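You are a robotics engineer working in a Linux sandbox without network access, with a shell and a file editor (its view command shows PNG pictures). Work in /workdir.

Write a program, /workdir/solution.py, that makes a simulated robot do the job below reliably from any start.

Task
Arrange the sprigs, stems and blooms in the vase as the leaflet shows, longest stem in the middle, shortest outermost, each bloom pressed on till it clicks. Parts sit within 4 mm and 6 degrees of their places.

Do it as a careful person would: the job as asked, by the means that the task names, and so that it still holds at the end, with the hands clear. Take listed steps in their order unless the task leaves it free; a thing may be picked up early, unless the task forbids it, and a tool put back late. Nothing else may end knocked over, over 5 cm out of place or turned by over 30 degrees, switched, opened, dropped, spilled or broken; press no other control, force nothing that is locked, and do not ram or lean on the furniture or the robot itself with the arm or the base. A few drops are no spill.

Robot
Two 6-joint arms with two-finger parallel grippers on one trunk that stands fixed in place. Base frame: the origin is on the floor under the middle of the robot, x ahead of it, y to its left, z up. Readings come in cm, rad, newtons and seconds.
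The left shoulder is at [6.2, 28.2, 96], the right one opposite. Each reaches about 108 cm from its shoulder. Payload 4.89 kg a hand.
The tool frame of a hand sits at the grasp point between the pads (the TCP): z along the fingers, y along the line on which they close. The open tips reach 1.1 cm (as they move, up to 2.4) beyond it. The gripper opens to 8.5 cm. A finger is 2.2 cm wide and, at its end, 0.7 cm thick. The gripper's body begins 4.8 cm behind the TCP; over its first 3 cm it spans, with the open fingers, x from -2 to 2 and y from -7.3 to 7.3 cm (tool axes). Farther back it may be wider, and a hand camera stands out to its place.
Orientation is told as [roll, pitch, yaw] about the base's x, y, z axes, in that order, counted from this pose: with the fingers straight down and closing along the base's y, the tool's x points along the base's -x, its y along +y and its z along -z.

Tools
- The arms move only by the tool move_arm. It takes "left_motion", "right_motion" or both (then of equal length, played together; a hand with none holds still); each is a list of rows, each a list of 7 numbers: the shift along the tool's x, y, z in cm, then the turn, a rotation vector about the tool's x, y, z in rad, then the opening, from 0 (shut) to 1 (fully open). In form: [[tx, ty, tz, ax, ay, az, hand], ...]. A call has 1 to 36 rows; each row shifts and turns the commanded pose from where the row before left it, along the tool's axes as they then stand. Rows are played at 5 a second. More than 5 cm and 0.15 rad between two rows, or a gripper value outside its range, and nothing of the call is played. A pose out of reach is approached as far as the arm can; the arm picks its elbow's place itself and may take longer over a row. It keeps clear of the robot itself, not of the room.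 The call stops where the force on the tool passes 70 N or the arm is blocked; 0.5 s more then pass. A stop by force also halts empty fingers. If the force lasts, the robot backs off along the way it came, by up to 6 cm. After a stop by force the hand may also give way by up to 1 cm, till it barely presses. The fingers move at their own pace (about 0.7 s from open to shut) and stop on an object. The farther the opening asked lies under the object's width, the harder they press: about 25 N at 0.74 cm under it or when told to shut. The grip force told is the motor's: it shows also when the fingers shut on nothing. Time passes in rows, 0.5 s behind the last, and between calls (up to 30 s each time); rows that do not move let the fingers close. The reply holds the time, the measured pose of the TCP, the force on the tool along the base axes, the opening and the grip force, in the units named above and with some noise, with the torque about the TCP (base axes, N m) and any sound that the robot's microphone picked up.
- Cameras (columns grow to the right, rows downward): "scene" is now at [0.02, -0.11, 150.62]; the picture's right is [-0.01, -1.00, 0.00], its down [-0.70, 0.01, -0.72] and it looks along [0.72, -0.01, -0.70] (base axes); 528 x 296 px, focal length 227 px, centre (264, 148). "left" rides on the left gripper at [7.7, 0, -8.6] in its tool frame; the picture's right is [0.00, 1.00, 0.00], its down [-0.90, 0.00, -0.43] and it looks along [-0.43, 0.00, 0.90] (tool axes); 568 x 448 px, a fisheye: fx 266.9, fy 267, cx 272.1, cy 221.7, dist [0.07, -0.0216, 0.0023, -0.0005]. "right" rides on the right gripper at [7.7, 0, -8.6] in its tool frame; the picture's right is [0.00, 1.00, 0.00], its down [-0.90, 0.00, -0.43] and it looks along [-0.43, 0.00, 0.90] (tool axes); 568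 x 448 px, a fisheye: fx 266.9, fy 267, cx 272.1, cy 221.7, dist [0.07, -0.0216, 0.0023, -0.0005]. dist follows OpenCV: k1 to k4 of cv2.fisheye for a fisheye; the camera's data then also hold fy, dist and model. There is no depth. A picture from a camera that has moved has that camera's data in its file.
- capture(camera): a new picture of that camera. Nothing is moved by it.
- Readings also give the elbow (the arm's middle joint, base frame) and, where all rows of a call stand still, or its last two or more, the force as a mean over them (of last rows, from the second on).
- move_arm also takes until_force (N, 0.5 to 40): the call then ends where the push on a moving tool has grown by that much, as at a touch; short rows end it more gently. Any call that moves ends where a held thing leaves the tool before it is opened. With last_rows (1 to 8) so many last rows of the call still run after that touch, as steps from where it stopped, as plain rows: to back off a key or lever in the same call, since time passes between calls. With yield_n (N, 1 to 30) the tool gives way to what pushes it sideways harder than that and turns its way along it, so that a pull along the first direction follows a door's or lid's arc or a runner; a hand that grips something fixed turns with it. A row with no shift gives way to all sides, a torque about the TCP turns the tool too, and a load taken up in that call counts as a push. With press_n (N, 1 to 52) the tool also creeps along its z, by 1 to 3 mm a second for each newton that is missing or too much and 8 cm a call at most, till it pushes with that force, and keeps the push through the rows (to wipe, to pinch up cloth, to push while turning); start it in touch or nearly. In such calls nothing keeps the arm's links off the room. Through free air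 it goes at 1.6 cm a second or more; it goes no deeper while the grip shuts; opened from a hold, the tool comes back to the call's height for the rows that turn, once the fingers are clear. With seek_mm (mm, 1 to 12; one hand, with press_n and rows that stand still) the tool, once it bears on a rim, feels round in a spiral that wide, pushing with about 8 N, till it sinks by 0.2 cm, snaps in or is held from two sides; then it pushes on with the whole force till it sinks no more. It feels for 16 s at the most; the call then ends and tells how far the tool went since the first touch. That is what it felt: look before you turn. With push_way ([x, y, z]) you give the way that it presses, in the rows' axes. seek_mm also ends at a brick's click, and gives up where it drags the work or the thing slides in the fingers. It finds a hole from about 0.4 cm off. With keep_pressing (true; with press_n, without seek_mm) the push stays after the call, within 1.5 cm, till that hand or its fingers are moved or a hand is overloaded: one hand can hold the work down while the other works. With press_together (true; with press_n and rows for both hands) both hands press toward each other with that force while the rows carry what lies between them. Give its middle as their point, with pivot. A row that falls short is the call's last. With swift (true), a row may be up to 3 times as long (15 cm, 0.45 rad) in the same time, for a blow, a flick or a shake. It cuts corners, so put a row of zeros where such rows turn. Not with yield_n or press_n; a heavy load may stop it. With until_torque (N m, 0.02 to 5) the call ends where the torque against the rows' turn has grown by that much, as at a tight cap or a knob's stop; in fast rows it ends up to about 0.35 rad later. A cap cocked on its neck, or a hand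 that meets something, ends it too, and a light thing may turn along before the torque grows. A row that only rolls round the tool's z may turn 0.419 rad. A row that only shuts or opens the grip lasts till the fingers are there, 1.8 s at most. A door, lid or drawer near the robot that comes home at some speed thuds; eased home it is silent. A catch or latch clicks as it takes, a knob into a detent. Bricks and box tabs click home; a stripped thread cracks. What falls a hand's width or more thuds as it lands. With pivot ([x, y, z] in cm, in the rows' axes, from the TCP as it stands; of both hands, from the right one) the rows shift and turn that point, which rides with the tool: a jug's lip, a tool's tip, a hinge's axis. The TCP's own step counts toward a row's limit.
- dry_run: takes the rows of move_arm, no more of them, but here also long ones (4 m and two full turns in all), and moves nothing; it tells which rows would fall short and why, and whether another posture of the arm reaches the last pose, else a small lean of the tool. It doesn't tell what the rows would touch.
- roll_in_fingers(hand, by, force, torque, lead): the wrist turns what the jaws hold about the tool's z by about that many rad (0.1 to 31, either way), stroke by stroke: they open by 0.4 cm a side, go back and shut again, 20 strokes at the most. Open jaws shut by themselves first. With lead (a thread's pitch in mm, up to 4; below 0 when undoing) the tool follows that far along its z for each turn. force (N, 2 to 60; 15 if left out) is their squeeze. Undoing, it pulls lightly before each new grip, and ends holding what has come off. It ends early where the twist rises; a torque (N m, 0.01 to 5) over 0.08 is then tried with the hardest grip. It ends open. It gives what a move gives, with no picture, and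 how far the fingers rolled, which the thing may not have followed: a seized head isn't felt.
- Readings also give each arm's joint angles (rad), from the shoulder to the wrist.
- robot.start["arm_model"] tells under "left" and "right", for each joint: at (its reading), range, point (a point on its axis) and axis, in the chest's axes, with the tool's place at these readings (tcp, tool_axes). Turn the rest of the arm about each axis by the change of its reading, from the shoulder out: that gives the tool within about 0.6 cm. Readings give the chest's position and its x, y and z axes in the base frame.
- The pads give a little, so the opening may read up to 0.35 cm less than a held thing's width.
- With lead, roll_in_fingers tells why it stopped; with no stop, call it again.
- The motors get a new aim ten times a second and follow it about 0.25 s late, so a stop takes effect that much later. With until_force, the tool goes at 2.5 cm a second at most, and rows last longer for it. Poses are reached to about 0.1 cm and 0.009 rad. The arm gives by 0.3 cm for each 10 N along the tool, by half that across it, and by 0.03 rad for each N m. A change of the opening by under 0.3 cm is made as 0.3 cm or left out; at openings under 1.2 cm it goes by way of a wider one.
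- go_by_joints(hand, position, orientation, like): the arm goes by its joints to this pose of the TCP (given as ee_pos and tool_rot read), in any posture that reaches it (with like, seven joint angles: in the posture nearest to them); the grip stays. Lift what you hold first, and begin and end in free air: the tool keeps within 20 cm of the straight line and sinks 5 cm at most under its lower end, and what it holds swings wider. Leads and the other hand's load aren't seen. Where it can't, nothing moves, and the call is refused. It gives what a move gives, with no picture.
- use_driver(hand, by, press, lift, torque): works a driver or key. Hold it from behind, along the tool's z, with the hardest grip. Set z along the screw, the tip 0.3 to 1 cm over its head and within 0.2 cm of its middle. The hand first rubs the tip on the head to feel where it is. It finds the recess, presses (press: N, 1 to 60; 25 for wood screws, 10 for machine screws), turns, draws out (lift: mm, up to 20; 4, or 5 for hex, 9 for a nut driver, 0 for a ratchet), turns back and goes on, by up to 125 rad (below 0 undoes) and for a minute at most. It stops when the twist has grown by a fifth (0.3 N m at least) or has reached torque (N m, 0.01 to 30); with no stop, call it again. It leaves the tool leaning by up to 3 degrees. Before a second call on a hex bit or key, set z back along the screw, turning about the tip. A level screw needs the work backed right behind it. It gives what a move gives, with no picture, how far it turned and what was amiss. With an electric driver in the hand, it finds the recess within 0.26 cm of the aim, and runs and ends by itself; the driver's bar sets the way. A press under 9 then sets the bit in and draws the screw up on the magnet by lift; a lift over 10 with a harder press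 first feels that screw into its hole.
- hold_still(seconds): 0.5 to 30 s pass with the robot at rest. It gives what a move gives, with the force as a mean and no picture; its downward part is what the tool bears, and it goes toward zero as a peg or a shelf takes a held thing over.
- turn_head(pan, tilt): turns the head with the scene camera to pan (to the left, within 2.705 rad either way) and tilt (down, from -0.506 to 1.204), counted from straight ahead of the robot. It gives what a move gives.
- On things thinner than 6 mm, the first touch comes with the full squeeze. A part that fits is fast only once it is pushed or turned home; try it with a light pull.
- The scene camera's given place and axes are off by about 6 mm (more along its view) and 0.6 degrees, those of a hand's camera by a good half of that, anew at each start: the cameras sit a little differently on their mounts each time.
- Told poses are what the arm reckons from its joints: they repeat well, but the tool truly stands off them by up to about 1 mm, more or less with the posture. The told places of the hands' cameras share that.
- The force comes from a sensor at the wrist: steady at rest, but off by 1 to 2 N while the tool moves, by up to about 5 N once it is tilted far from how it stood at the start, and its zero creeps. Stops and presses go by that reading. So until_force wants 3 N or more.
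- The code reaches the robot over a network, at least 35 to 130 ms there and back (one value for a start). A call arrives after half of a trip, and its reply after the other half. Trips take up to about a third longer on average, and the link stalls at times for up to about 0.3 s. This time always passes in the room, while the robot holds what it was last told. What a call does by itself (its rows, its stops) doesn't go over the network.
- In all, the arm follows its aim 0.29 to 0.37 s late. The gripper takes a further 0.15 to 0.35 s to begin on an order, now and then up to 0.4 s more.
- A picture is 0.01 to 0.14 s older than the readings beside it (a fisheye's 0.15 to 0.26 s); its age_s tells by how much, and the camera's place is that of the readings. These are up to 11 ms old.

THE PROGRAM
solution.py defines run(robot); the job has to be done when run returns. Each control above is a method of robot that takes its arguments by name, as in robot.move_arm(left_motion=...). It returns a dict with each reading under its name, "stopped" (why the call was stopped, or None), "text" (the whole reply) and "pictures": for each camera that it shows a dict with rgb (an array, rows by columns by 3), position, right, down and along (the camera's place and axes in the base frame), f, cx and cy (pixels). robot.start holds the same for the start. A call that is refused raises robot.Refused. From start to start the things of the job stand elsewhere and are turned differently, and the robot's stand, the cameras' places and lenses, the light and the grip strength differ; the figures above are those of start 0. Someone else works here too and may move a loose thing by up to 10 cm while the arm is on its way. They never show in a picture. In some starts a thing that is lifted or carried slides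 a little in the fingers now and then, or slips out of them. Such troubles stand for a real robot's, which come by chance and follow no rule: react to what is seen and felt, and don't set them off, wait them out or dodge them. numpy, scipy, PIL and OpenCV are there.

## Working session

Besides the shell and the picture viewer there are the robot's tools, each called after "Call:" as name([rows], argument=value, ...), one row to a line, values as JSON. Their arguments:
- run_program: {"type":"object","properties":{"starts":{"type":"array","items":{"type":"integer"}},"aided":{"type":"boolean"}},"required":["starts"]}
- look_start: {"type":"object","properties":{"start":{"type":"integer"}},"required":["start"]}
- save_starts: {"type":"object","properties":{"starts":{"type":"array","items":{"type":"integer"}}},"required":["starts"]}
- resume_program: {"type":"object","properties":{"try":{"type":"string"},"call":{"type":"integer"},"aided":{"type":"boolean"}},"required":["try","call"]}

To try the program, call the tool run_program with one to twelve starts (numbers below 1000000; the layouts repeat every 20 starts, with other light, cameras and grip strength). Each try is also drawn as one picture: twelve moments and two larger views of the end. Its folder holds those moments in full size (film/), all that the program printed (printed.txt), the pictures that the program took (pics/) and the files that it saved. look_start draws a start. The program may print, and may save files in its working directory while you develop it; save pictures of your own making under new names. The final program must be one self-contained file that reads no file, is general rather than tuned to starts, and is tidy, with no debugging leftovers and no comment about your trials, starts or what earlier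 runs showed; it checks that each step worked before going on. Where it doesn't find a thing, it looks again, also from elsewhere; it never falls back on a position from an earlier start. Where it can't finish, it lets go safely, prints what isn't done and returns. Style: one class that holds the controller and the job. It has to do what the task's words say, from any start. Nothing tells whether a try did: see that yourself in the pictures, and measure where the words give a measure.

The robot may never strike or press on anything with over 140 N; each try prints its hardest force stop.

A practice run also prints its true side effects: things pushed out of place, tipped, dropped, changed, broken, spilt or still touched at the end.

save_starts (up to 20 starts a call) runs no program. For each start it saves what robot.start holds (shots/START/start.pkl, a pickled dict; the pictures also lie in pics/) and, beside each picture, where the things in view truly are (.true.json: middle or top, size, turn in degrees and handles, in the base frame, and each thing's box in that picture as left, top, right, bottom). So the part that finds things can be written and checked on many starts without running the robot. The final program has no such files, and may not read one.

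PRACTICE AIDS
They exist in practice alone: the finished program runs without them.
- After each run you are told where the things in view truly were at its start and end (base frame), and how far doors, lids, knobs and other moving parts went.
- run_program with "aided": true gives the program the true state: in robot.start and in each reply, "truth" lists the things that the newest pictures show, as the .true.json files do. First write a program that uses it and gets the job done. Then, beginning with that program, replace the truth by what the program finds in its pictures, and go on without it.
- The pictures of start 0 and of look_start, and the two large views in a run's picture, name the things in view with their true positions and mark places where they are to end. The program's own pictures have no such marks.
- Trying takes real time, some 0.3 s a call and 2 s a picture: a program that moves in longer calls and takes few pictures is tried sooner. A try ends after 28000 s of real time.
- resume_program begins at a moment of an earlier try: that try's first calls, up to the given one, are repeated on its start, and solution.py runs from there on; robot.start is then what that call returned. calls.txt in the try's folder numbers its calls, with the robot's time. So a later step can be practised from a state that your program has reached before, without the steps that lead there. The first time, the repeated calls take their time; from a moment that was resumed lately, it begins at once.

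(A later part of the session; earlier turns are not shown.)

View /workdir/dev/sheet.png

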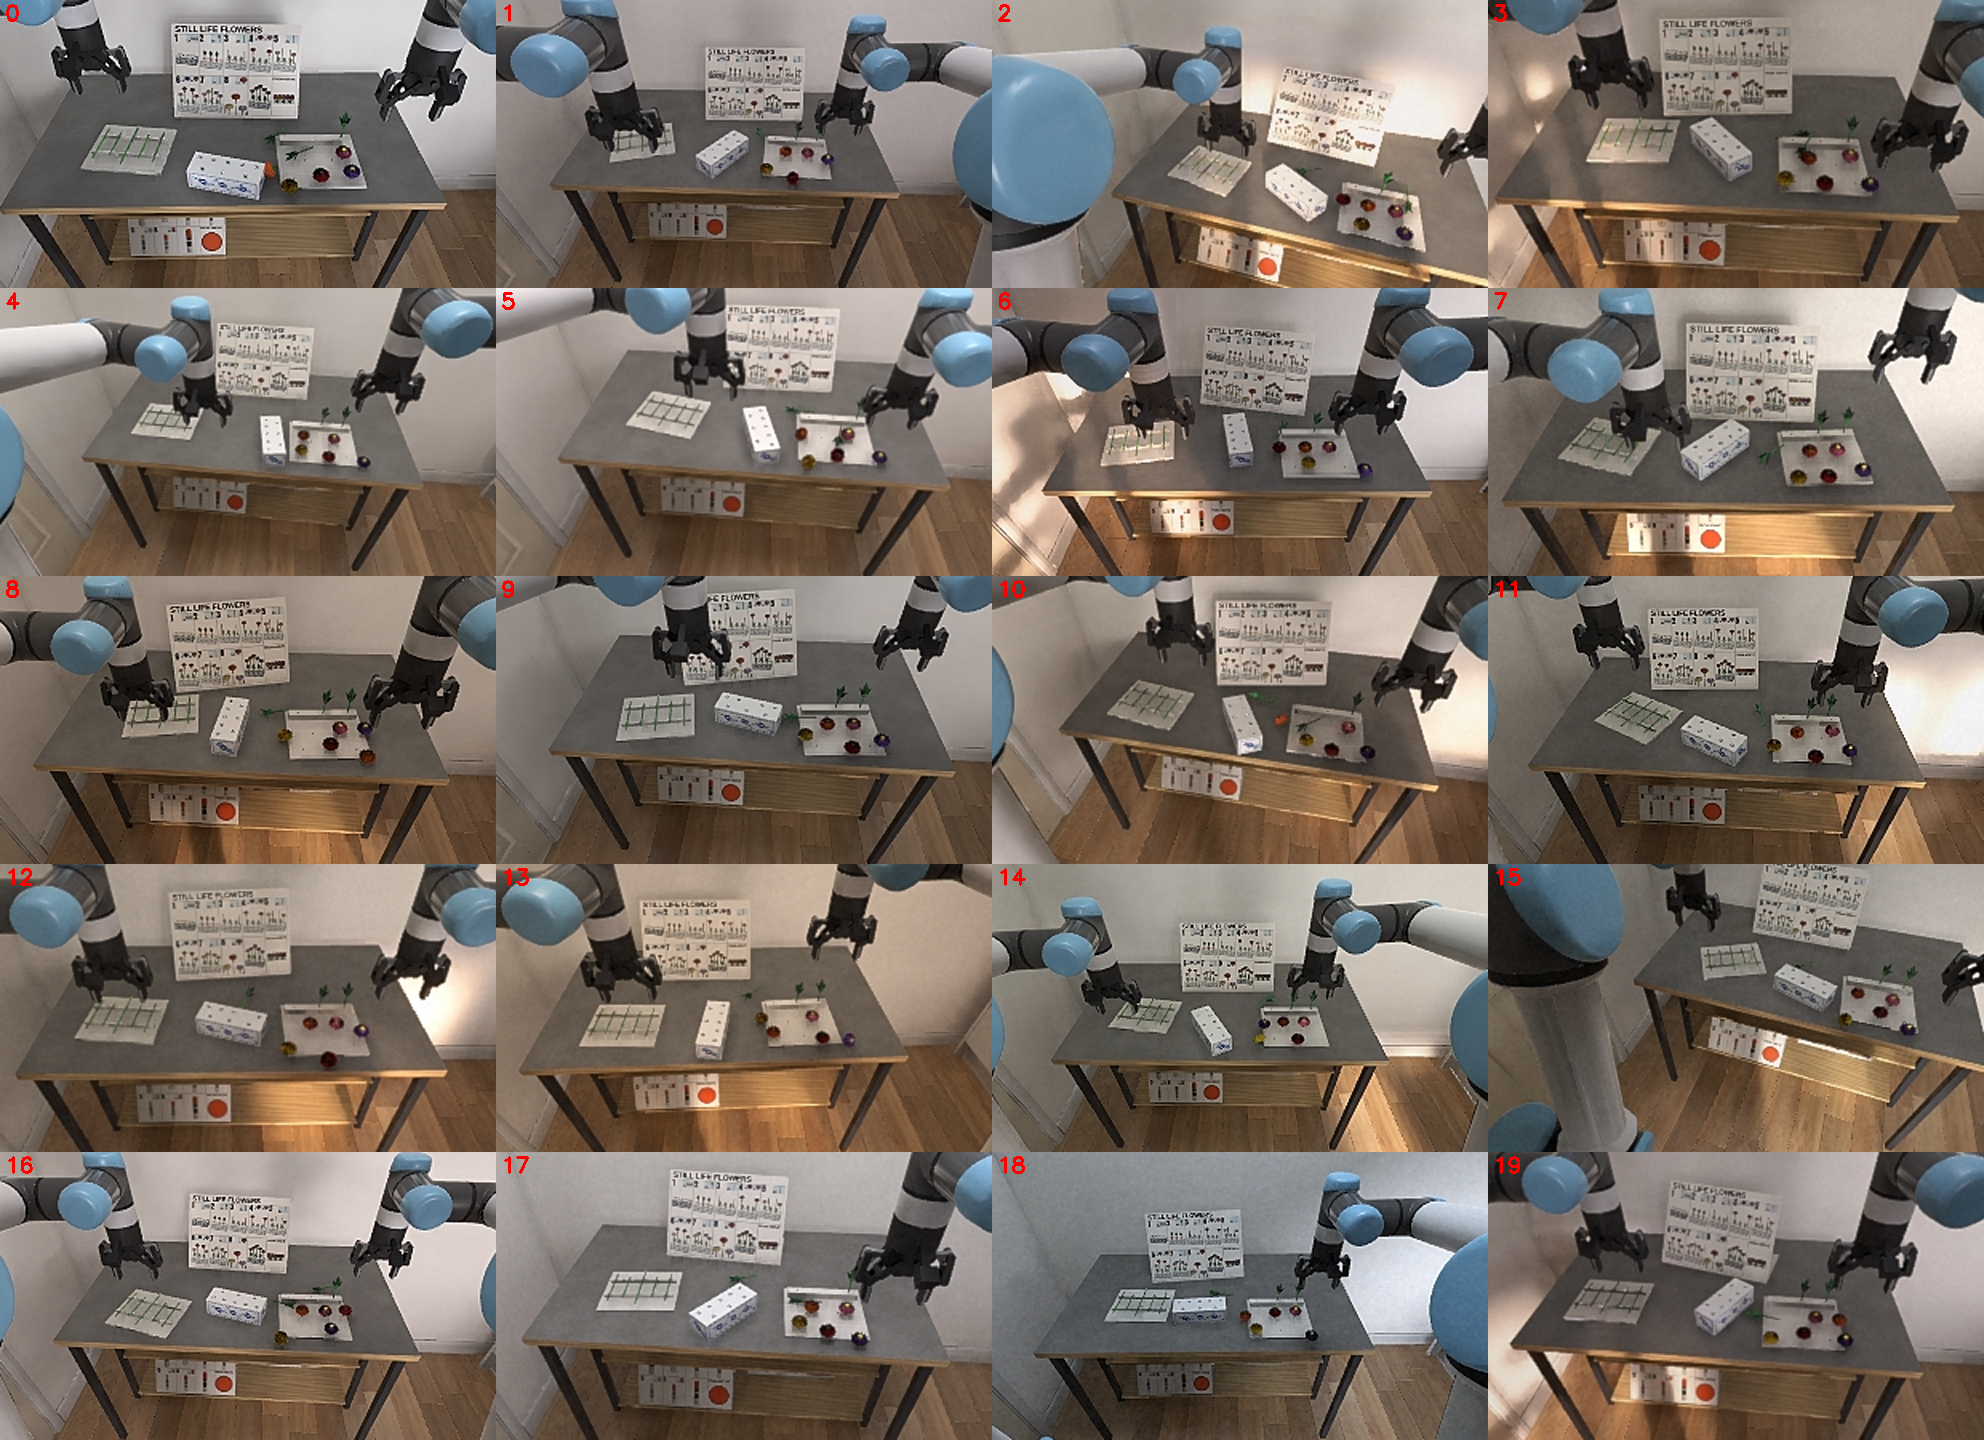

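```bash
cd /workdir; cat > dev/base.py <<'E'
import numpy as np, cv2, pickle
from scipy.spatial.transform import Rotation as Rot
R0=np.diag([-1.,1.,-1.])
def rpy2R(r): return Rot.from_euler('xyz',r).as_matrix()@R0
def R2rpy(R): return Rot.from_matrix(R@R0).as_euler('xyz')
def unit(v): v=np.asarray(v,float); return v/np.linalg.norm(v)
class B:
    def __init__(s,robot):
        s.r=robot; s.last=robot.start; s.op={'left':1.,'right':1.}; s.n=0
    def pose(s,h): return np.array(s.last[h+'_ee_pos'],float),rpy2R(s.last[h+'_tool_rot'])
    def rows(s,p,R,p1,R1,op,step=4.5,rstep=0.14):
        rv=Rot.from_matrix(R.T@R1).as_rotvec()
        n=int(max(1,np.ceil(np.linalg.norm(p1-p)/step),np.ceil(np.linalg.norm(rv)/rstep)))
        out=[]
        for i in range(n):
            Ri=R@Rot.from_rotvec(rv*i/n).as_matrix()
            out.append([*(Ri.T@(p1-p)/n),*(rv/n),op])
        return [[float(x) for x in r] for r in out]
    def go(s,h,p1=None,R1=None,op=None,step=4.5,rstep=0.14,hold=0,**kw):
        p,R=s.pose(h)
        p1=p if p1 is None else np.array(p1,float); R1=R if R1 is None else R1
        if op is not None: s.op[h]=op
        rows=s.rows(p,R,p1,R1,s.op[h],step,rstep)+[[0,0,0,0,0,0,s.op[h]]]*hold
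        for i in range(0,len(rows),36):
            s.last=s.r.move_arm(**{h+'_motion':rows[i:i+36]},**kw)
            if s.last['stopped']: break
        q,Q=s.pose(h)
        print('go',h,np.round(p1,2),'err',np.round(q-p1,2),np.round(Rot.from_matrix(Q@R1.T).as_rotvec(),3),'F',s.last[h+'_wrist_force'],'gap',s.last[h+'_finger_gap'],s.last[h+'_grip_force'],'t',s.last['time'],'stop',s.last['stopped'])
        return s.last
    def cap(s,c,name=None):
        r=s.r.capture(camera=c)
        s.n+=1
        pickle.dump(r,open(name or f'cap{s.n:03d}.pkl','wb'))
        return r
E
cat > dev/e1.py <<'E'
def run(robot):
    b=B(robot)
    r=b.go('right',[70,-10,105],rpy2R([0,-0.6,0]))
    print(r['text']); print(r.keys(), r['pictures'].keys())
    r=b.cap('right'); print(r['text']); print(r.keys())
    for p in ([85,0,103],[92,0,101],[96,8,103],[96,-8,103],[92,8,93],[92,-8,93]):
        b.go('right',p,rpy2R([0,-0.8,0]))
        b.cap('right')
    b.go('right',[70,-25,100],rpy2R([0,0,0]))
    b.go('right',[76,-22,88],rpy2R([0,0,0])); b.cap('right')
    b.go('right',[76,-22,100],rpy2R([0,0,0]))
    b.go('right',[70,3,100],rpy2R([0,0,0]))
    b.go('right',[70,3,88],rpy2R([0,0,0])); b.cap('right')
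    b.go('right',[70,3,100],rpy2R([0,0,0]))
    b.go('right',[60,-30,105],rpy2R([0,0,0]))
    b.go('left',[84,33,86],rpy2R([0,0,0])); b.cap('left')
    b.go('left',[84,33,100],rpy2R([0,0,0]))
E
cat dev/base.py dev/e1.py > solution.py; python3 - <<'E'
import pickle,numpy as np
d=pickle.load(open('/workdir/shots/0/start.pkl','rb'))
c=d['pictures']['scene']
for u,v in [(218,124),(297,124),(217,65),(297,65)]:
    r=c['along']+c['right']*(u-c['cx'])/c['f']+c['down']*(v-c['cy'])/c['f']
    print(c['position']+r*(74-c['position'][2])/r[2], c['position']+r*(112)/r[0])
E
```

```text
[98.22926702 23.76743114 74.        ] [112.02        27.12034565  63.24087316]
[ 97.70839627 -19.27543349  74.        ] [112.02       -22.08321926  62.77497104]
[172.62929539  34.46405549  74.        ] [112.02        22.32386839 100.90402161]
[171.87422742 -27.93201614  74.        ] [112.02       -18.24202884 100.68558681]
```

Call:
run_program(starts=[0])

```text
start 0: the program ran to its end; ended at 28 s after 26 calls; force stops 0; side effects: none; picture: runs/003_start0/film.png
truly, at the start (base frame, cm): blue and white vase middle [69.3, 3.6, 77.2], turned -105.0 degrees; short flower stem middle [83.2, 29.0, 76.4], turned -97.0 degrees; medium flower stem middle [84.8, 42.4, 76.4], turned -97.0 degrees; long flower stem middle [83.7, 33.5, 76.4], turned -97.0 degrees; medium flower stem middle [82.7, 24.5, 76.4], turned -97.0 degrees; short flower stem middle [84.3, 37.9, 76.4], turned -97.0 degrees; leaf sprig middle [89.3, -11.7, 75.2], turned 142.0 degrees; leaf sprig middle [80.1, -18.2, 75.6], turned -145.0 degrees; leaf sprig middle [85.5, -31.4, 80.3], turned -130.0 degrees; pink bloom middle [77.8, -30.8, 76.8], turned 124.0 degrees; yellow bloom middle [65.7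, -13.7, 75.9], turned -6.0 degrees; orange bloom middle [72.0, -9.0, 76.6], turned 27.0 degrees; purple bloom middle [70.0, -31.5, 76.8], turned -180.0 degrees; red bloom middle [68.7, -22.6, 76.8], turned 4.0 degrees; stem board middle [83.7, 33.5, 75.2], turned -97.0 degrees; bloom board middle [77.5, -23.5, 75.5], turned -90.0 degrees
truly, at the end (base frame, cm): blue and white vase middle [69.3, 3.6, 77.2], turned -105.0 degrees; short flower stem middle [83.2, 29.0, 76.4], turned -97.0 degrees; medium flower stem middle [84.8, 42.4, 76.4], turned -97.0 degrees; long flower stem middle [83.7, 33.5, 76.4], turned -97.0 degrees; medium flower stem middle [82.7, 24.5, 76.4], turned -97.0 degrees; short flower stem middle [84.3, 37.9, 76.4], turned -97.0 degrees; leaf sprig middle [89.3, -11.7, 75.2], turned 142.0 degrees; leaf sprig middle [80.1, -18.2, 75.6], turned -145.0 degrees; leaf sprig middle [85.5, -31.4, 80.3], turned -130.0 degrees; pink bloom middle [77.8, -30.8, 76.8], turned 124.0 degrees; yellow bloom middle [65.7, -13.7, 75.9], turned -6.0 degrees; orange bloom middle [72.0, -9.0, 76.6], turned 27.0 degrees; purple bloom middle [70.0, -31.5, 76.8], turned -180.0 degrees; red bloom middle [68.7, -22.6, 76.8], turned 4.0 degrees; stem board middle [83.7, 33.5, 75.2], turned -97.0 degrees; bloom board middle [77.5, -23.5, 75.5], turned -90.0 degrees
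e tool's z of: [2.618, -3.316]
chest position: [0.01, 0.01, 96.0]
chest axes: [[1.0, 0.0001, -0.0001], [-0.0001, 1.0, -0.0001], [0.0001, 0.0001, 1.0]]
head pan, tilt: [-0.012, 0.77]
dict_keys(['stopped', 'text', 'time', 'left_ee_pos', 'left_tool_rot', 'left_wrist_force', 'left_moment', 'left_finger_gap', 'left_grip_force', 'left_joint angles', 'left_elbow', 'right_ee_pos', 'right_tool_rot', 'right_wrist_force', 'right_moment', 'right_finger_gap', 'right_grip_force', 'right_joint angles', 'right_elbow', "right joints allow a turn about the tool's z of", 'chest position', 'chest axes', 'head pan, tilt', 'pictures']) dict_keys([])
taken
dict_keys(['stopped', 'text', 'taken', 'pictures'])
go right [ 85.   0. 103.] err [0.01 0.06 0.06] [-0.003  0.001  0.001] F [-0.6, -1.5, -0.1] gap 8.52 0.0 t 3.9 stop None
go right [ 92.   0. 101.] err [-0.05 -0.03 -0.04] [0.003 0.003 0.001] F [-0.6, -1.7, -0.4] gap 8.52 0.1 t 5.2 stop None
go right [ 96.   8. 103.] err [-0.01 -0.04  0.02] [-0.003 -0.005  0.   ] F [-0.5, -2.0, -0.5] gap 8.52 0.1 t 6.7 stop None
go right [ 96.  -8. 103.] err [0.03 0.1  0.04] [ 0.007 -0.005  0.002] F [-0.4, -1.7, -0.4] gap 8.52 0.0 t 8.4 stop None
go right [92.  8. 93.] err [ 0.05 -0.03 -0.02] [-0.003  0.001 -0.001] F [-0.4, -1.2, -0.4] gap 8.52 0.1 t 10.2 stop None
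go right [92. -8. 93.] err [-0.07 -0.05 -0.03] [-0.001  0.001  0.002] F [-0.4, -1.2, -0.7] gap 8.52 0.0 t 11.8 stop None
go right [ 70. -25. 100.] err [-0.04  0.08 -0.03] [ 0.005 -0.002  0.   ] F [-0.2, 0.4, -0.1] gap 8.52 0.0 t 14.0 stop None
go right [ 76. -22.  88.] err [-0.01 -0.04  0.01] [ 0.002  0.002 -0.   ] F [-0.1, 0.5, 0.3] gap 8.52 0.0 t 15.5 stop None
go right [ 76. -22. 100.] err [-0.03  0.05 -0.07] [-0.007  0.002  0.   ] F [-0.1, 0.6, -0.7] gap 8.52 0.0 t 16.9 stop None
go right [ 70.   3. 100.] err [0.1  0.06 0.12] [-0.004  0.002  0.   ] F [-0.1, 0.2, -0.4] gap 8.52 0.1 t 18.8 stop None
go right [70.  3. 88.] err [ 0.04  0.06 -0.01] [ 0.007 -0.005  0.   ] F [0.4, 0.1, 0.1] gap 8.52 0.0 t 20.2 stop None
go right [ 70.   3. 100.] err [ 0.01  0.02 -0.02] [0.    0.003 0.   ] F [-0.4, 0.3, -0.3] gap 8.52 0.0 t 21.6 stop None
go right [ 60. -30. 105.] err [-0.09 -0.03  0.  ] [ 0.004  0.002 -0.   ] F [0.0, 0.4, 0.0] gap 8.52 0.2 t 23.9 stop None
go left [84. 33. 86.] err [ 0.03  0.   -0.04] [0.    0.004 0.   ] F [0.0, 0.1, 0.3] gap 8.52 0.0 t 26.0 stop None
go left [ 84.  33. 100.] err [-0.07  0.02 -0.01] [ 0.    -0.005  0.   ] F [0.2, 0.0, 0.0] gap 8.52 0.1 t 27.6 stop None
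```

```bash
cd /workdir; ls -R runs/003_start0 | head -80; cat runs/003_start0/calls.txt | cut -c1-200; head -40 runs/003_start0/printed.txt
```

```text
runs/003_start0:
calls.txt
cap001.pkl
cap002.pkl
cap003.pkl
cap004.pkl
cap005.pkl
cap006.pkl
cap007.pkl
cap008.pkl
cap009.pkl
cap010.pkl
film
film.png
pics
printed.txt
solution.py

runs/003_start0/film:
00_0s.png
01_5s.png
02_5s.png
03_10s.png
04_10s.png
05_16s.png
06_16s.png
07_22s.png
08_22s.png
09_28s.png
10_28s.png
11_28s.png

runs/003_start0/pics:
000_left.json
000_left.png
000_right.json
000_right.png
000_scene.json
000_scene.png
002_right.json
002_right.png
004_right.json
004_right.png
007_right.json
007_right.png
009_right.json
009_right.png
011_right.json
011_right.png
014_right.json
014_right.png
016_right.json
016_right.png
020_right.json
020_right.png
024_right.json
024_right.png
029_left.json
029_left.png
1 2.1 s move_arm
2 2.2 s capture
3 3.9 s move_arm
4 4.0 s capture
5 5.2 s move_arm
6 5.2 s capture
7 6.7 s move_arm
8 6.8 s capture
9 8.4 s move_arm
10 8.4 s capture
11 10.2 s move_arm
12 10.2 s capture
13 11.8 s move_arm
14 11.8 s capture
15 14.0 s move_arm
16 15.5 s move_arm
17 15.6 s capture
18 16.9 s move_arm
19 18.8 s move_arm
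20 20.2 s move_arm
21 20.2 s capture
22 21.6 s move_arm
23 23.9 s move_arm
24 26.0 s move_arm
25 26.1 s capture
26 27.6 s move_arm
go right [ 70. -10. 105.] err [-0.03  0.01 -0.02] [ 0.     0.003 -0.002] F [-0.4, -1.3, -0.5] gap 8.52 0.0 t 2.1 stop None
time: 2.1
left_ee_pos: [67.15, 29.67, 107.26]
left_tool_rot: [0.0, 0.0, 0.0]
left_wrist_force: [-0.3, -0.2, 0.1]
left_moment: [0.03, -0.05, 0.0]
left_finger_gap: 8.52
left_grip_force: 0.0
left_joint angles: [-0.017, 0.288, 0.0, 1.417, 1.707, 1.571, -0.016]
left_elbow: [18.09, 41.5, 136.7]
right_ee_pos: [69.97, -9.99, 104.98]
right_tool_rot: [0.0, -0.597, -0.002]
right_wrist_force: [-0.4, -1.3, -0.5]
right_moment: [0.15, -0.14, 0.13]
right_finger_gap: 8.52
right_grip_force: 0.0
right_joint angles: [0.34, 0.34, 0.0, 1.663, 2.573, 1.759, 0.286]
right_elbow: [19.09, -36.58, 136.09]
right joints allow a turn about the tool's z of: [2.618, -3.316]
chest position: [0.01, 0.01, 96.0]
chest axes: [[1.0, 0.0001, -0.0001], [-0.0001, 1.0, -0.0001], [0.0001, 0.0001, 1.0]]
head pan, tilt: [-0.012, 0.77]
dict_keys(['stopped', 'text', 'time', 'left_ee_pos', 'left_tool_rot', 'left_wrist_force', 'left_moment', 'left_finger_gap', 'left_grip_force', 'left_joint angles', 'left_elbow', 'right_ee_pos', 'right_tool_rot', 'right_wrist_force', 'right_moment', 'right_finger_gap', 'right_grip_force', 'right_joint angles', 'right_elbow', "right joints allow a turn about the tool's z of", 'chest position', 'chest axes', 'head pan, tilt', 'pictures']) dict_keys([])
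taken
dict_keys(['stopped', 'text', 'taken', 'pictures'])
go right [ 85.   0. 103.] err [0.01 0.06 0.06] [-0.003  0.001  0.001] F [-0.6, -1.5, -0.1] gap 8.52 0.0 t 3.9 stop None
go right [ 92.   0. 101.] err [-0.05 -0.03 -0.04] [0.003 0.003 0.001] F [-0.6, -1.7, -0.4] gap 8.52 0.1 t 5.2 stop None
go right [ 96.   8. 103.] err [-0.01 -0.04  0.02] [-0.003 -0.005  0.   ] F [-0.5, -2.0, -0.5] gap 8.52 0.1 t 6.7 stop None
go right [ 96.  -8. 103.] err [0.03 0.1  0.04] [ 0.007 -0.005  0.002] F [-0.4, -1.7, -0.4] gap 8.52 0.0 t 8.4 stop None
go right [92.  8. 93.] err [ 0.05 -0.03 -0.02] [-0.003  0.001 -0.001] F [-0.4, -1.2, -0.4] gap 8.52 0.1 t 10.2 stop None
go right [92. -8. 93.] err [-0.07 -0.05 -0.03] [-0.001  0.001  0.002] F [-0.4, -1.2, -0.7] gap 8.52 0.0 t 11.8 stop None
go right [ 70. -25. 100.] err [-0.04  0.08 -0.03] [ 0.005 -0.002  0.   ] F [-0.2, 0.4, -0.1] gap 8.52 0.0 t 14.0 stop None
go right [ 76. -22.  88.] err [-0.01 -0.04  0.01] [ 0.002  0.002 -0.   ] F [-0.1, 0.5, 0.3] gap 8.52 0.0 t 15.5 stop None
go right [ 76. -22. 100.] err [-0.03  0.05 -0.07] [-0.007  0.002  0.   ] F [-0.1, 0.6, -0.7] gap 8.52 0.0 t 16.9 stop None
go right [ 70.   3. 100.] err [0.1  0.06 0.12] [-0.004  0.002  0.   ] F [-0.1, 0.2, -0.4] gap 8.52 0.1 t 18.8 stop None
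go right [70.  3. 88.] err [ 0.04  0.06 -0.01] [ 0.007 -0.005  0.   ] F [0.4, 0.1, 0.1] gap 8.52 0.0 t 20.2 stop None
go right [ 70.   3. 100.] err [ 0.01  0.02 -0.02] [0.    0.003 0.   ] F [-0.4, 0.3, -0.3] gap 8.52 0.0 t 21.6 stop None
go right [ 60. -30. 105.] err [-0.09 -0.03  0.  ] [ 0.004  0.002 -0.   ] F [0.0, 0.4, 0.0] gap 8.52 0.2 t 23.9 stop None
go left [84. 33. 86.] err [ 0.03  0.   -0.04] [0.    0.004 0.   ] F [0.0, 0.1, 0.3] gap 8.52 0.0 t 26.0 stop None
go left [ 84.  33. 100.] err [-0.07  0.02 -0.01] [ 0.    -0.005  0.   ] F [0.2, 0.0, 0.0] gap 8.52 0.1 t 27.6 stop None
```

View /workdir/runs/003_start0/film.png

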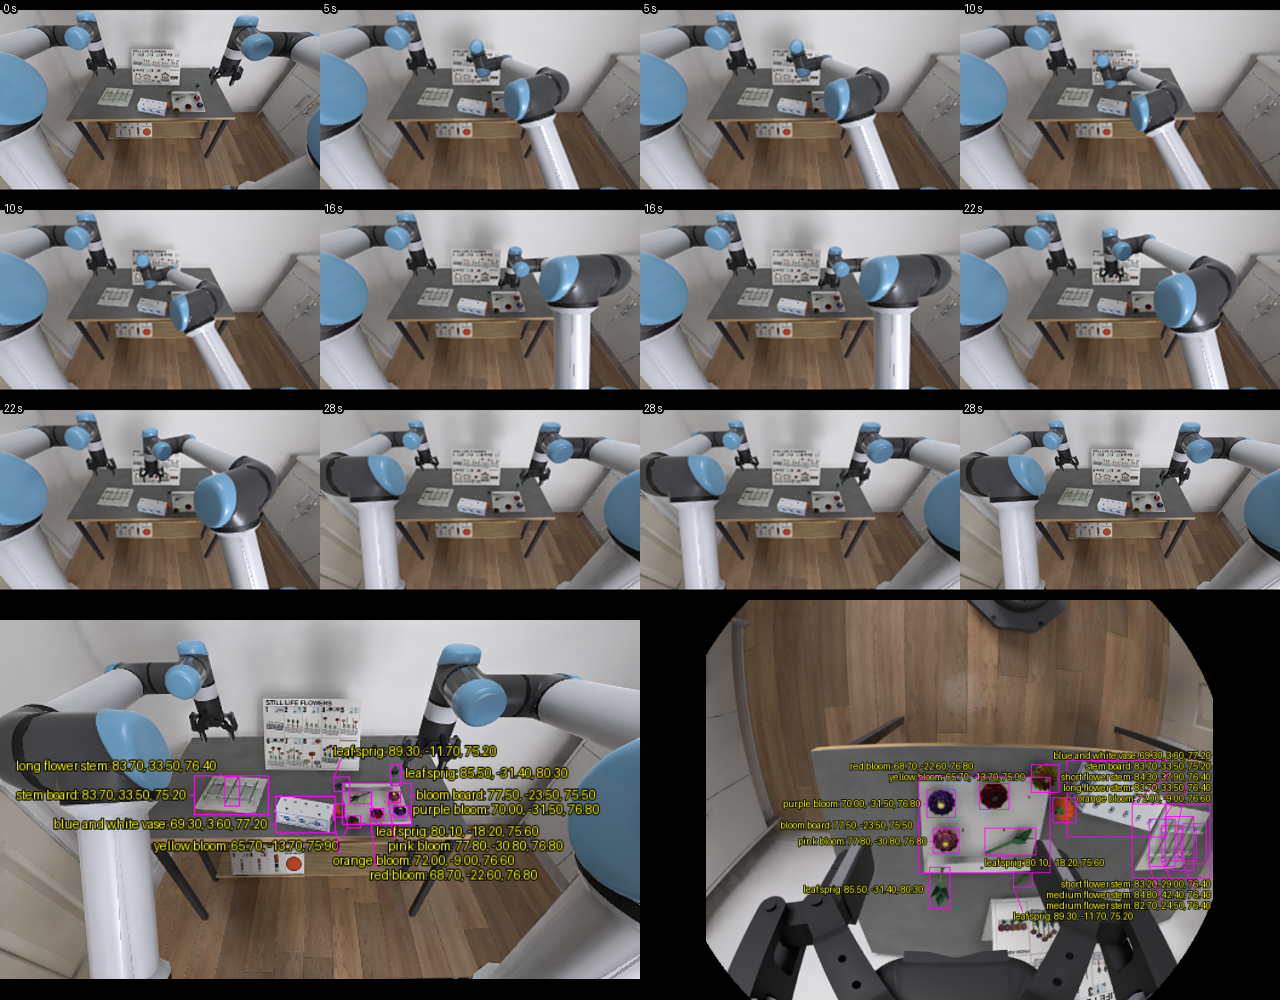

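```bash
cd /workdir; cat > dev/mont.py <<'E'
import sys,cv2,numpy as np
# usage: mont.py out cols scale rot files...
out,cols,sc,rot=sys.argv[1],int(sys.argv[2]),float(sys.argv[3]),int(sys.argv[4])
ims=[]
for f in sys.argv[5:]:
    im=cv2.imread(f)
    if rot: im=im[::-1,::-1].copy()
    im=cv2.resize(im,None,fx=sc,fy=sc,interpolation=cv2.INTER_CUBIC if sc>1 else cv2.INTER_AREA)
    cv2.putText(im,f.split('/')[-1],(5,15),0,0.5,(0,255,255),1)
    ims.append(im)
H=max(i.shape[0] for i in ims);W=max(i.shape[1] for i in ims)
ims=[np.pad(i,((0,H-i.shape[0]),(0,W-i.shape[1]),(0,0))) for i in ims]
while len(ims)%cols: ims.append(ims[0]*0)
cv2.imwrite(out,np.vstack([np.hstack(ims[i:i+cols]) for i in range(0,len(ims),cols)]))
E
P=runs/003_start0/pics; python3 dev/mont.py dev/m.png 3 1.15 1 $P/004_right.png $P/007_right.png $P/009_right.png $P/011_right.png $P/014_right.png $P/016_right.png
```

```text
(no output)
```

View /workdir/dev/m.png

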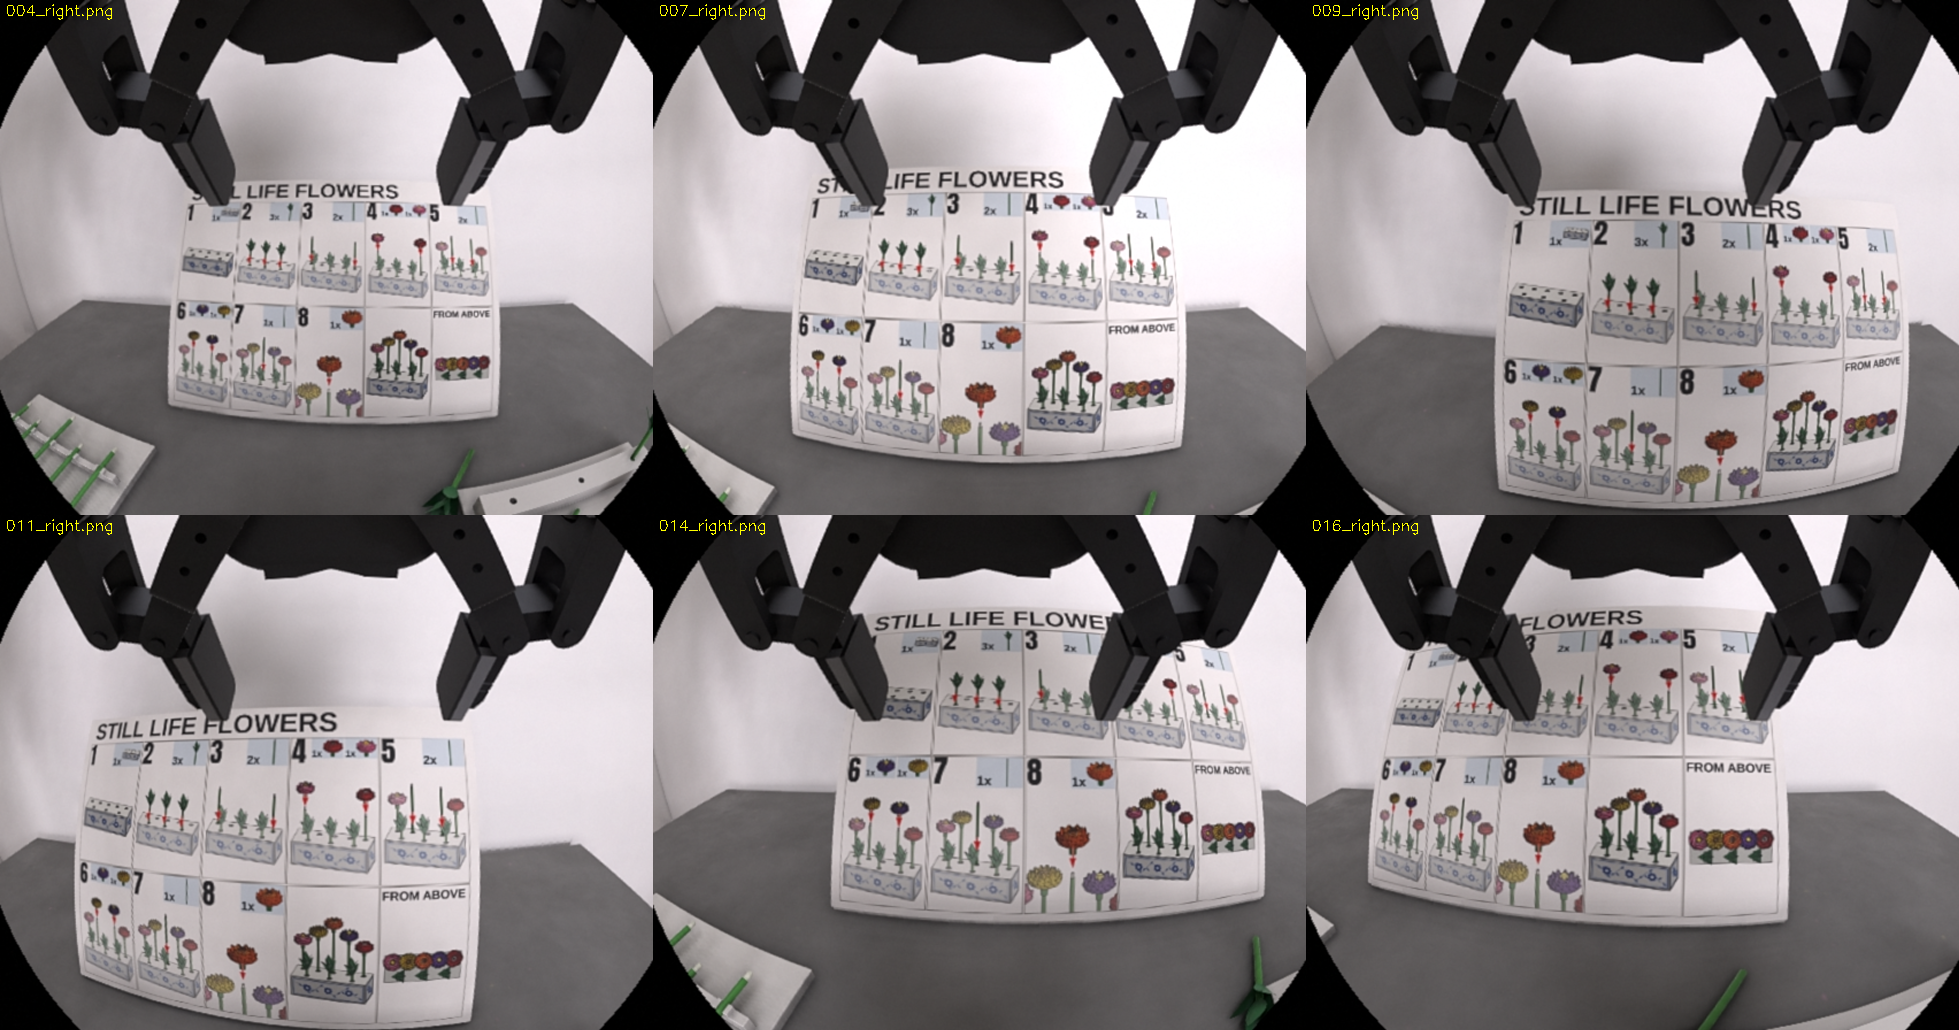

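```bash
cd /workdir; P=runs/003_start0/pics; python3 dev/mont.py dev/m.png 2 1.7 1 $P/020_right.png $P/024_right.png $P/029_left.png $P/002_right.png; python3 -c "
import cv2
im=cv2.imread('$P/016_right.png')[::-1,::-1]
a=cv2.resize(im[200:360,150:430],None,fx=5,fy=5,interpolation=cv2.INTER_CUBIC)
cv2.imwrite('dev/m2.png',a)"
```

```text
(no output)
```

View /workdir/dev/m.png

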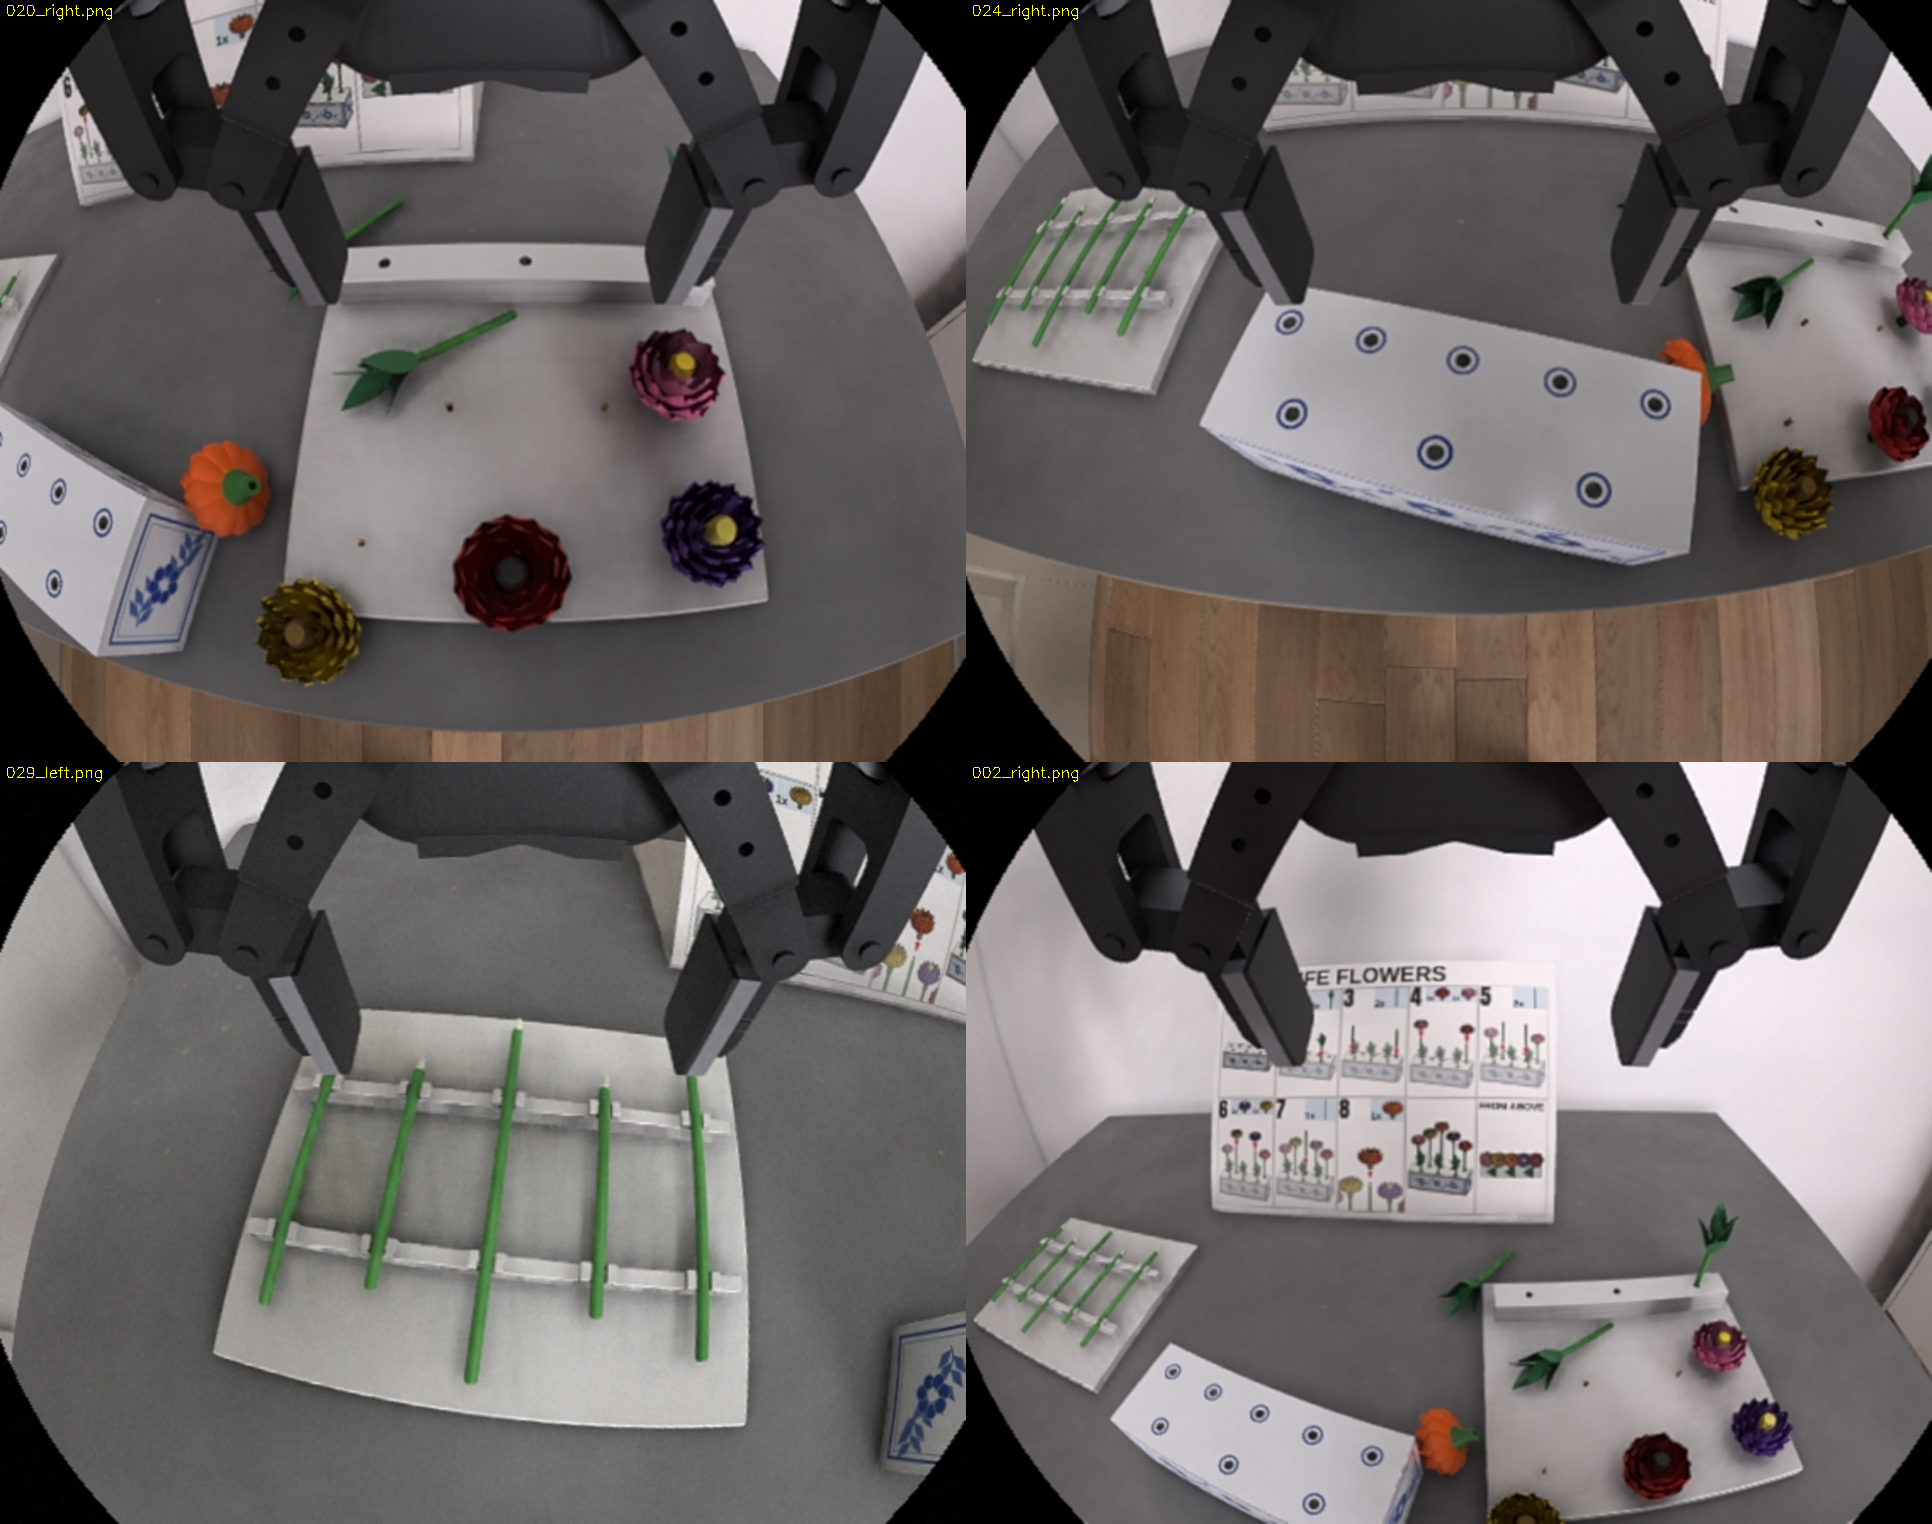

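View /workdir/dev/m2.png

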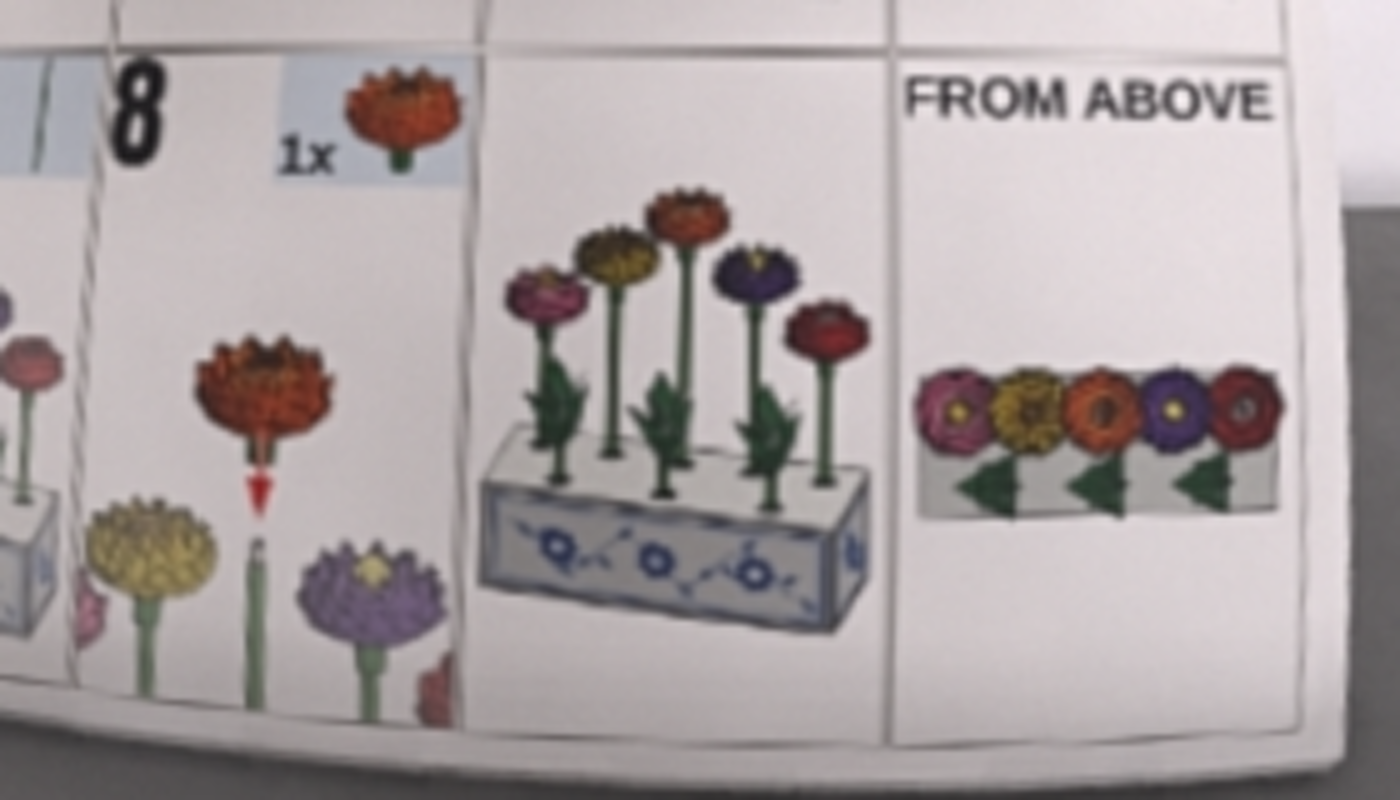

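```bash
cd /workdir; cat > dev/kin.py <<'E'
import numpy as np
from scipy.spatial.transform import Rotation as Rot
MIR=np.diag([1.,-1.,1.])
UP=np.array([0,0,1.])
A2,A3,D4,D5,D6=42.5,39.2,13.4,10.0,24.2
BASE=np.array([6.,-42.,96.])
LO=np.array([-2.967,-1.658,0.035,-1.152,-2.967,-3.054]);HI=np.array([2.967,1.955,2.862,4.765,2.967,3.054])
def fk(h,q):
    u=np.array([np.cos(q[0]),np.sin(q[0]),0]);v=np.array([-u[1],u[0],0])
    d=lambda a:np.sin(a)*u+np.cos(a)*UP
    el=BASE+A2*d(q[1]); w1=el+A3*d(q[1]+q[2]); a=q[1]+q[2]-q[3]
    w=d(a+np.pi/2); n=-d(a)
    w3=w1+D4*v+D5*w
    t=np.sin(q[4])*n-np.cos(q[4])*v
    x0=-w; y0=np.cross(t,x0)
    x=np.cos(q[5])*x0+np.sin(q[5])*y0
    R=np.c_[x,np.cross(t,x),t]; p=w3+D6*t
    if h=='left': return MIR@p,MIR@R@MIR
    return p,R
def ik(h,p,R,flip=1):
    if h=='left': p,R=MIR@p,MIR@R@MIR
    t=R[:,2]; c=p-D6*t-BASE
    r=np.hypot(c[0],c[1])
    if r<=D4: return None
    q1=np.arctan2(c[1],c[0])-np.arcsin(D4/r)
    u=np.array([np.cos(q1),np.sin(q1),0]);v=np.array([-u[1],u[0],0])
    q5=flip*np.arccos(np.clip(-t@v,-1,1))
    n=flip*(t-(t@v)*v); n/=np.linalg.norm(n)
    a=np.arctan2(-n@u,-n[2])
    w=np.cos(a)*u-np.sin(a)*UP
    e=c-D5*w; X,Z=e@u,e[2]
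    k=(X*X+Z*Z-A2*A2-A3*A3)/(2*A2*A3)
    if abs(k)>1: return None
    q3=np.arccos(k); q2=np.arctan2(X,Z)-np.arctan2(A3*np.sin(q3),A2+A3*np.cos(q3))
    q4=(q2+q3-a-LO[3])%(2*np.pi)+LO[3]
    q6=np.arctan2(R[:,0]@np.cross(t,-w),-R[:,0]@w)
    q=np.array([q1,q2,q3,q4,q5,q6])
    return q if np.all(q>LO) and np.all(q<HI) else None
E
python3 - <<'E'
import sys; sys.path.insert(0,'dev')
from kin import *; from base import *
np.set_printoptions(precision=3,suppress=True)
for s in [0,3,17,18]:
    d=pickle.load(open(f'shots/{s}/start.pkl','rb'))
    for h in ['left','right']:
        q=np.delete(d[h+'_joint angles'],2); p,R=fk(h,q)
        print(h,p-d[h+'_ee_pos'],R2rpy(R)-d[h+'_tool_rot'],ik(h,np.array(d[h+'_ee_pos']),rpy2R(d[h+'_tool_rot']))-q)
q=[0.34, 0.34, 1.663, 2.573, 1.759, 0.286]; p,R=fk('right',q); print(p,R2rpy(R))
E
```

```text
left [ 0.036 -0.027  0.065] [-0.    -0.002  0.001] [-0.     0.     0.001 -0.001 -0.    -0.001]
right [-0.    0.03  0.04] [ 0. -0. -0.] [-0.001  0.     0.001  0.001 -0.    -0.001]
left [-0.049 -0.036  0.009] [-0.004  0.    -0.   ] [ 0.001  0.002 -0.002 -0.    -0.004  0.001]
right [-0.001  0.017  0.033] [0. 0. 0.] [-0.     0.     0.001  0.001 -0.    -0.   ]
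left [ 0.077 -0.008  0.035] [-0.002 -0.003 -0.   ] [ 0.    -0.     0.001  0.    -0.003  0.   ]
right [ 0.037 -0.019 -0.012] [0. 0. 0.] [ 0.001 -0.001  0.    -0.    -0.     0.001]
left [ 0.023 -0.005  0.018] [ 0.001 -0.001 -0.   ] [-0.     0.     0.    -0.001 -0.    -0.   ]
right [-0.002  0.018  0.031] [0.    0.    0.001] [-0.     0.     0.001  0.001 -0.     0.001]
[ 66.972  -1.416 105.029] [ 0.352 -0.493  0.02 ]
```

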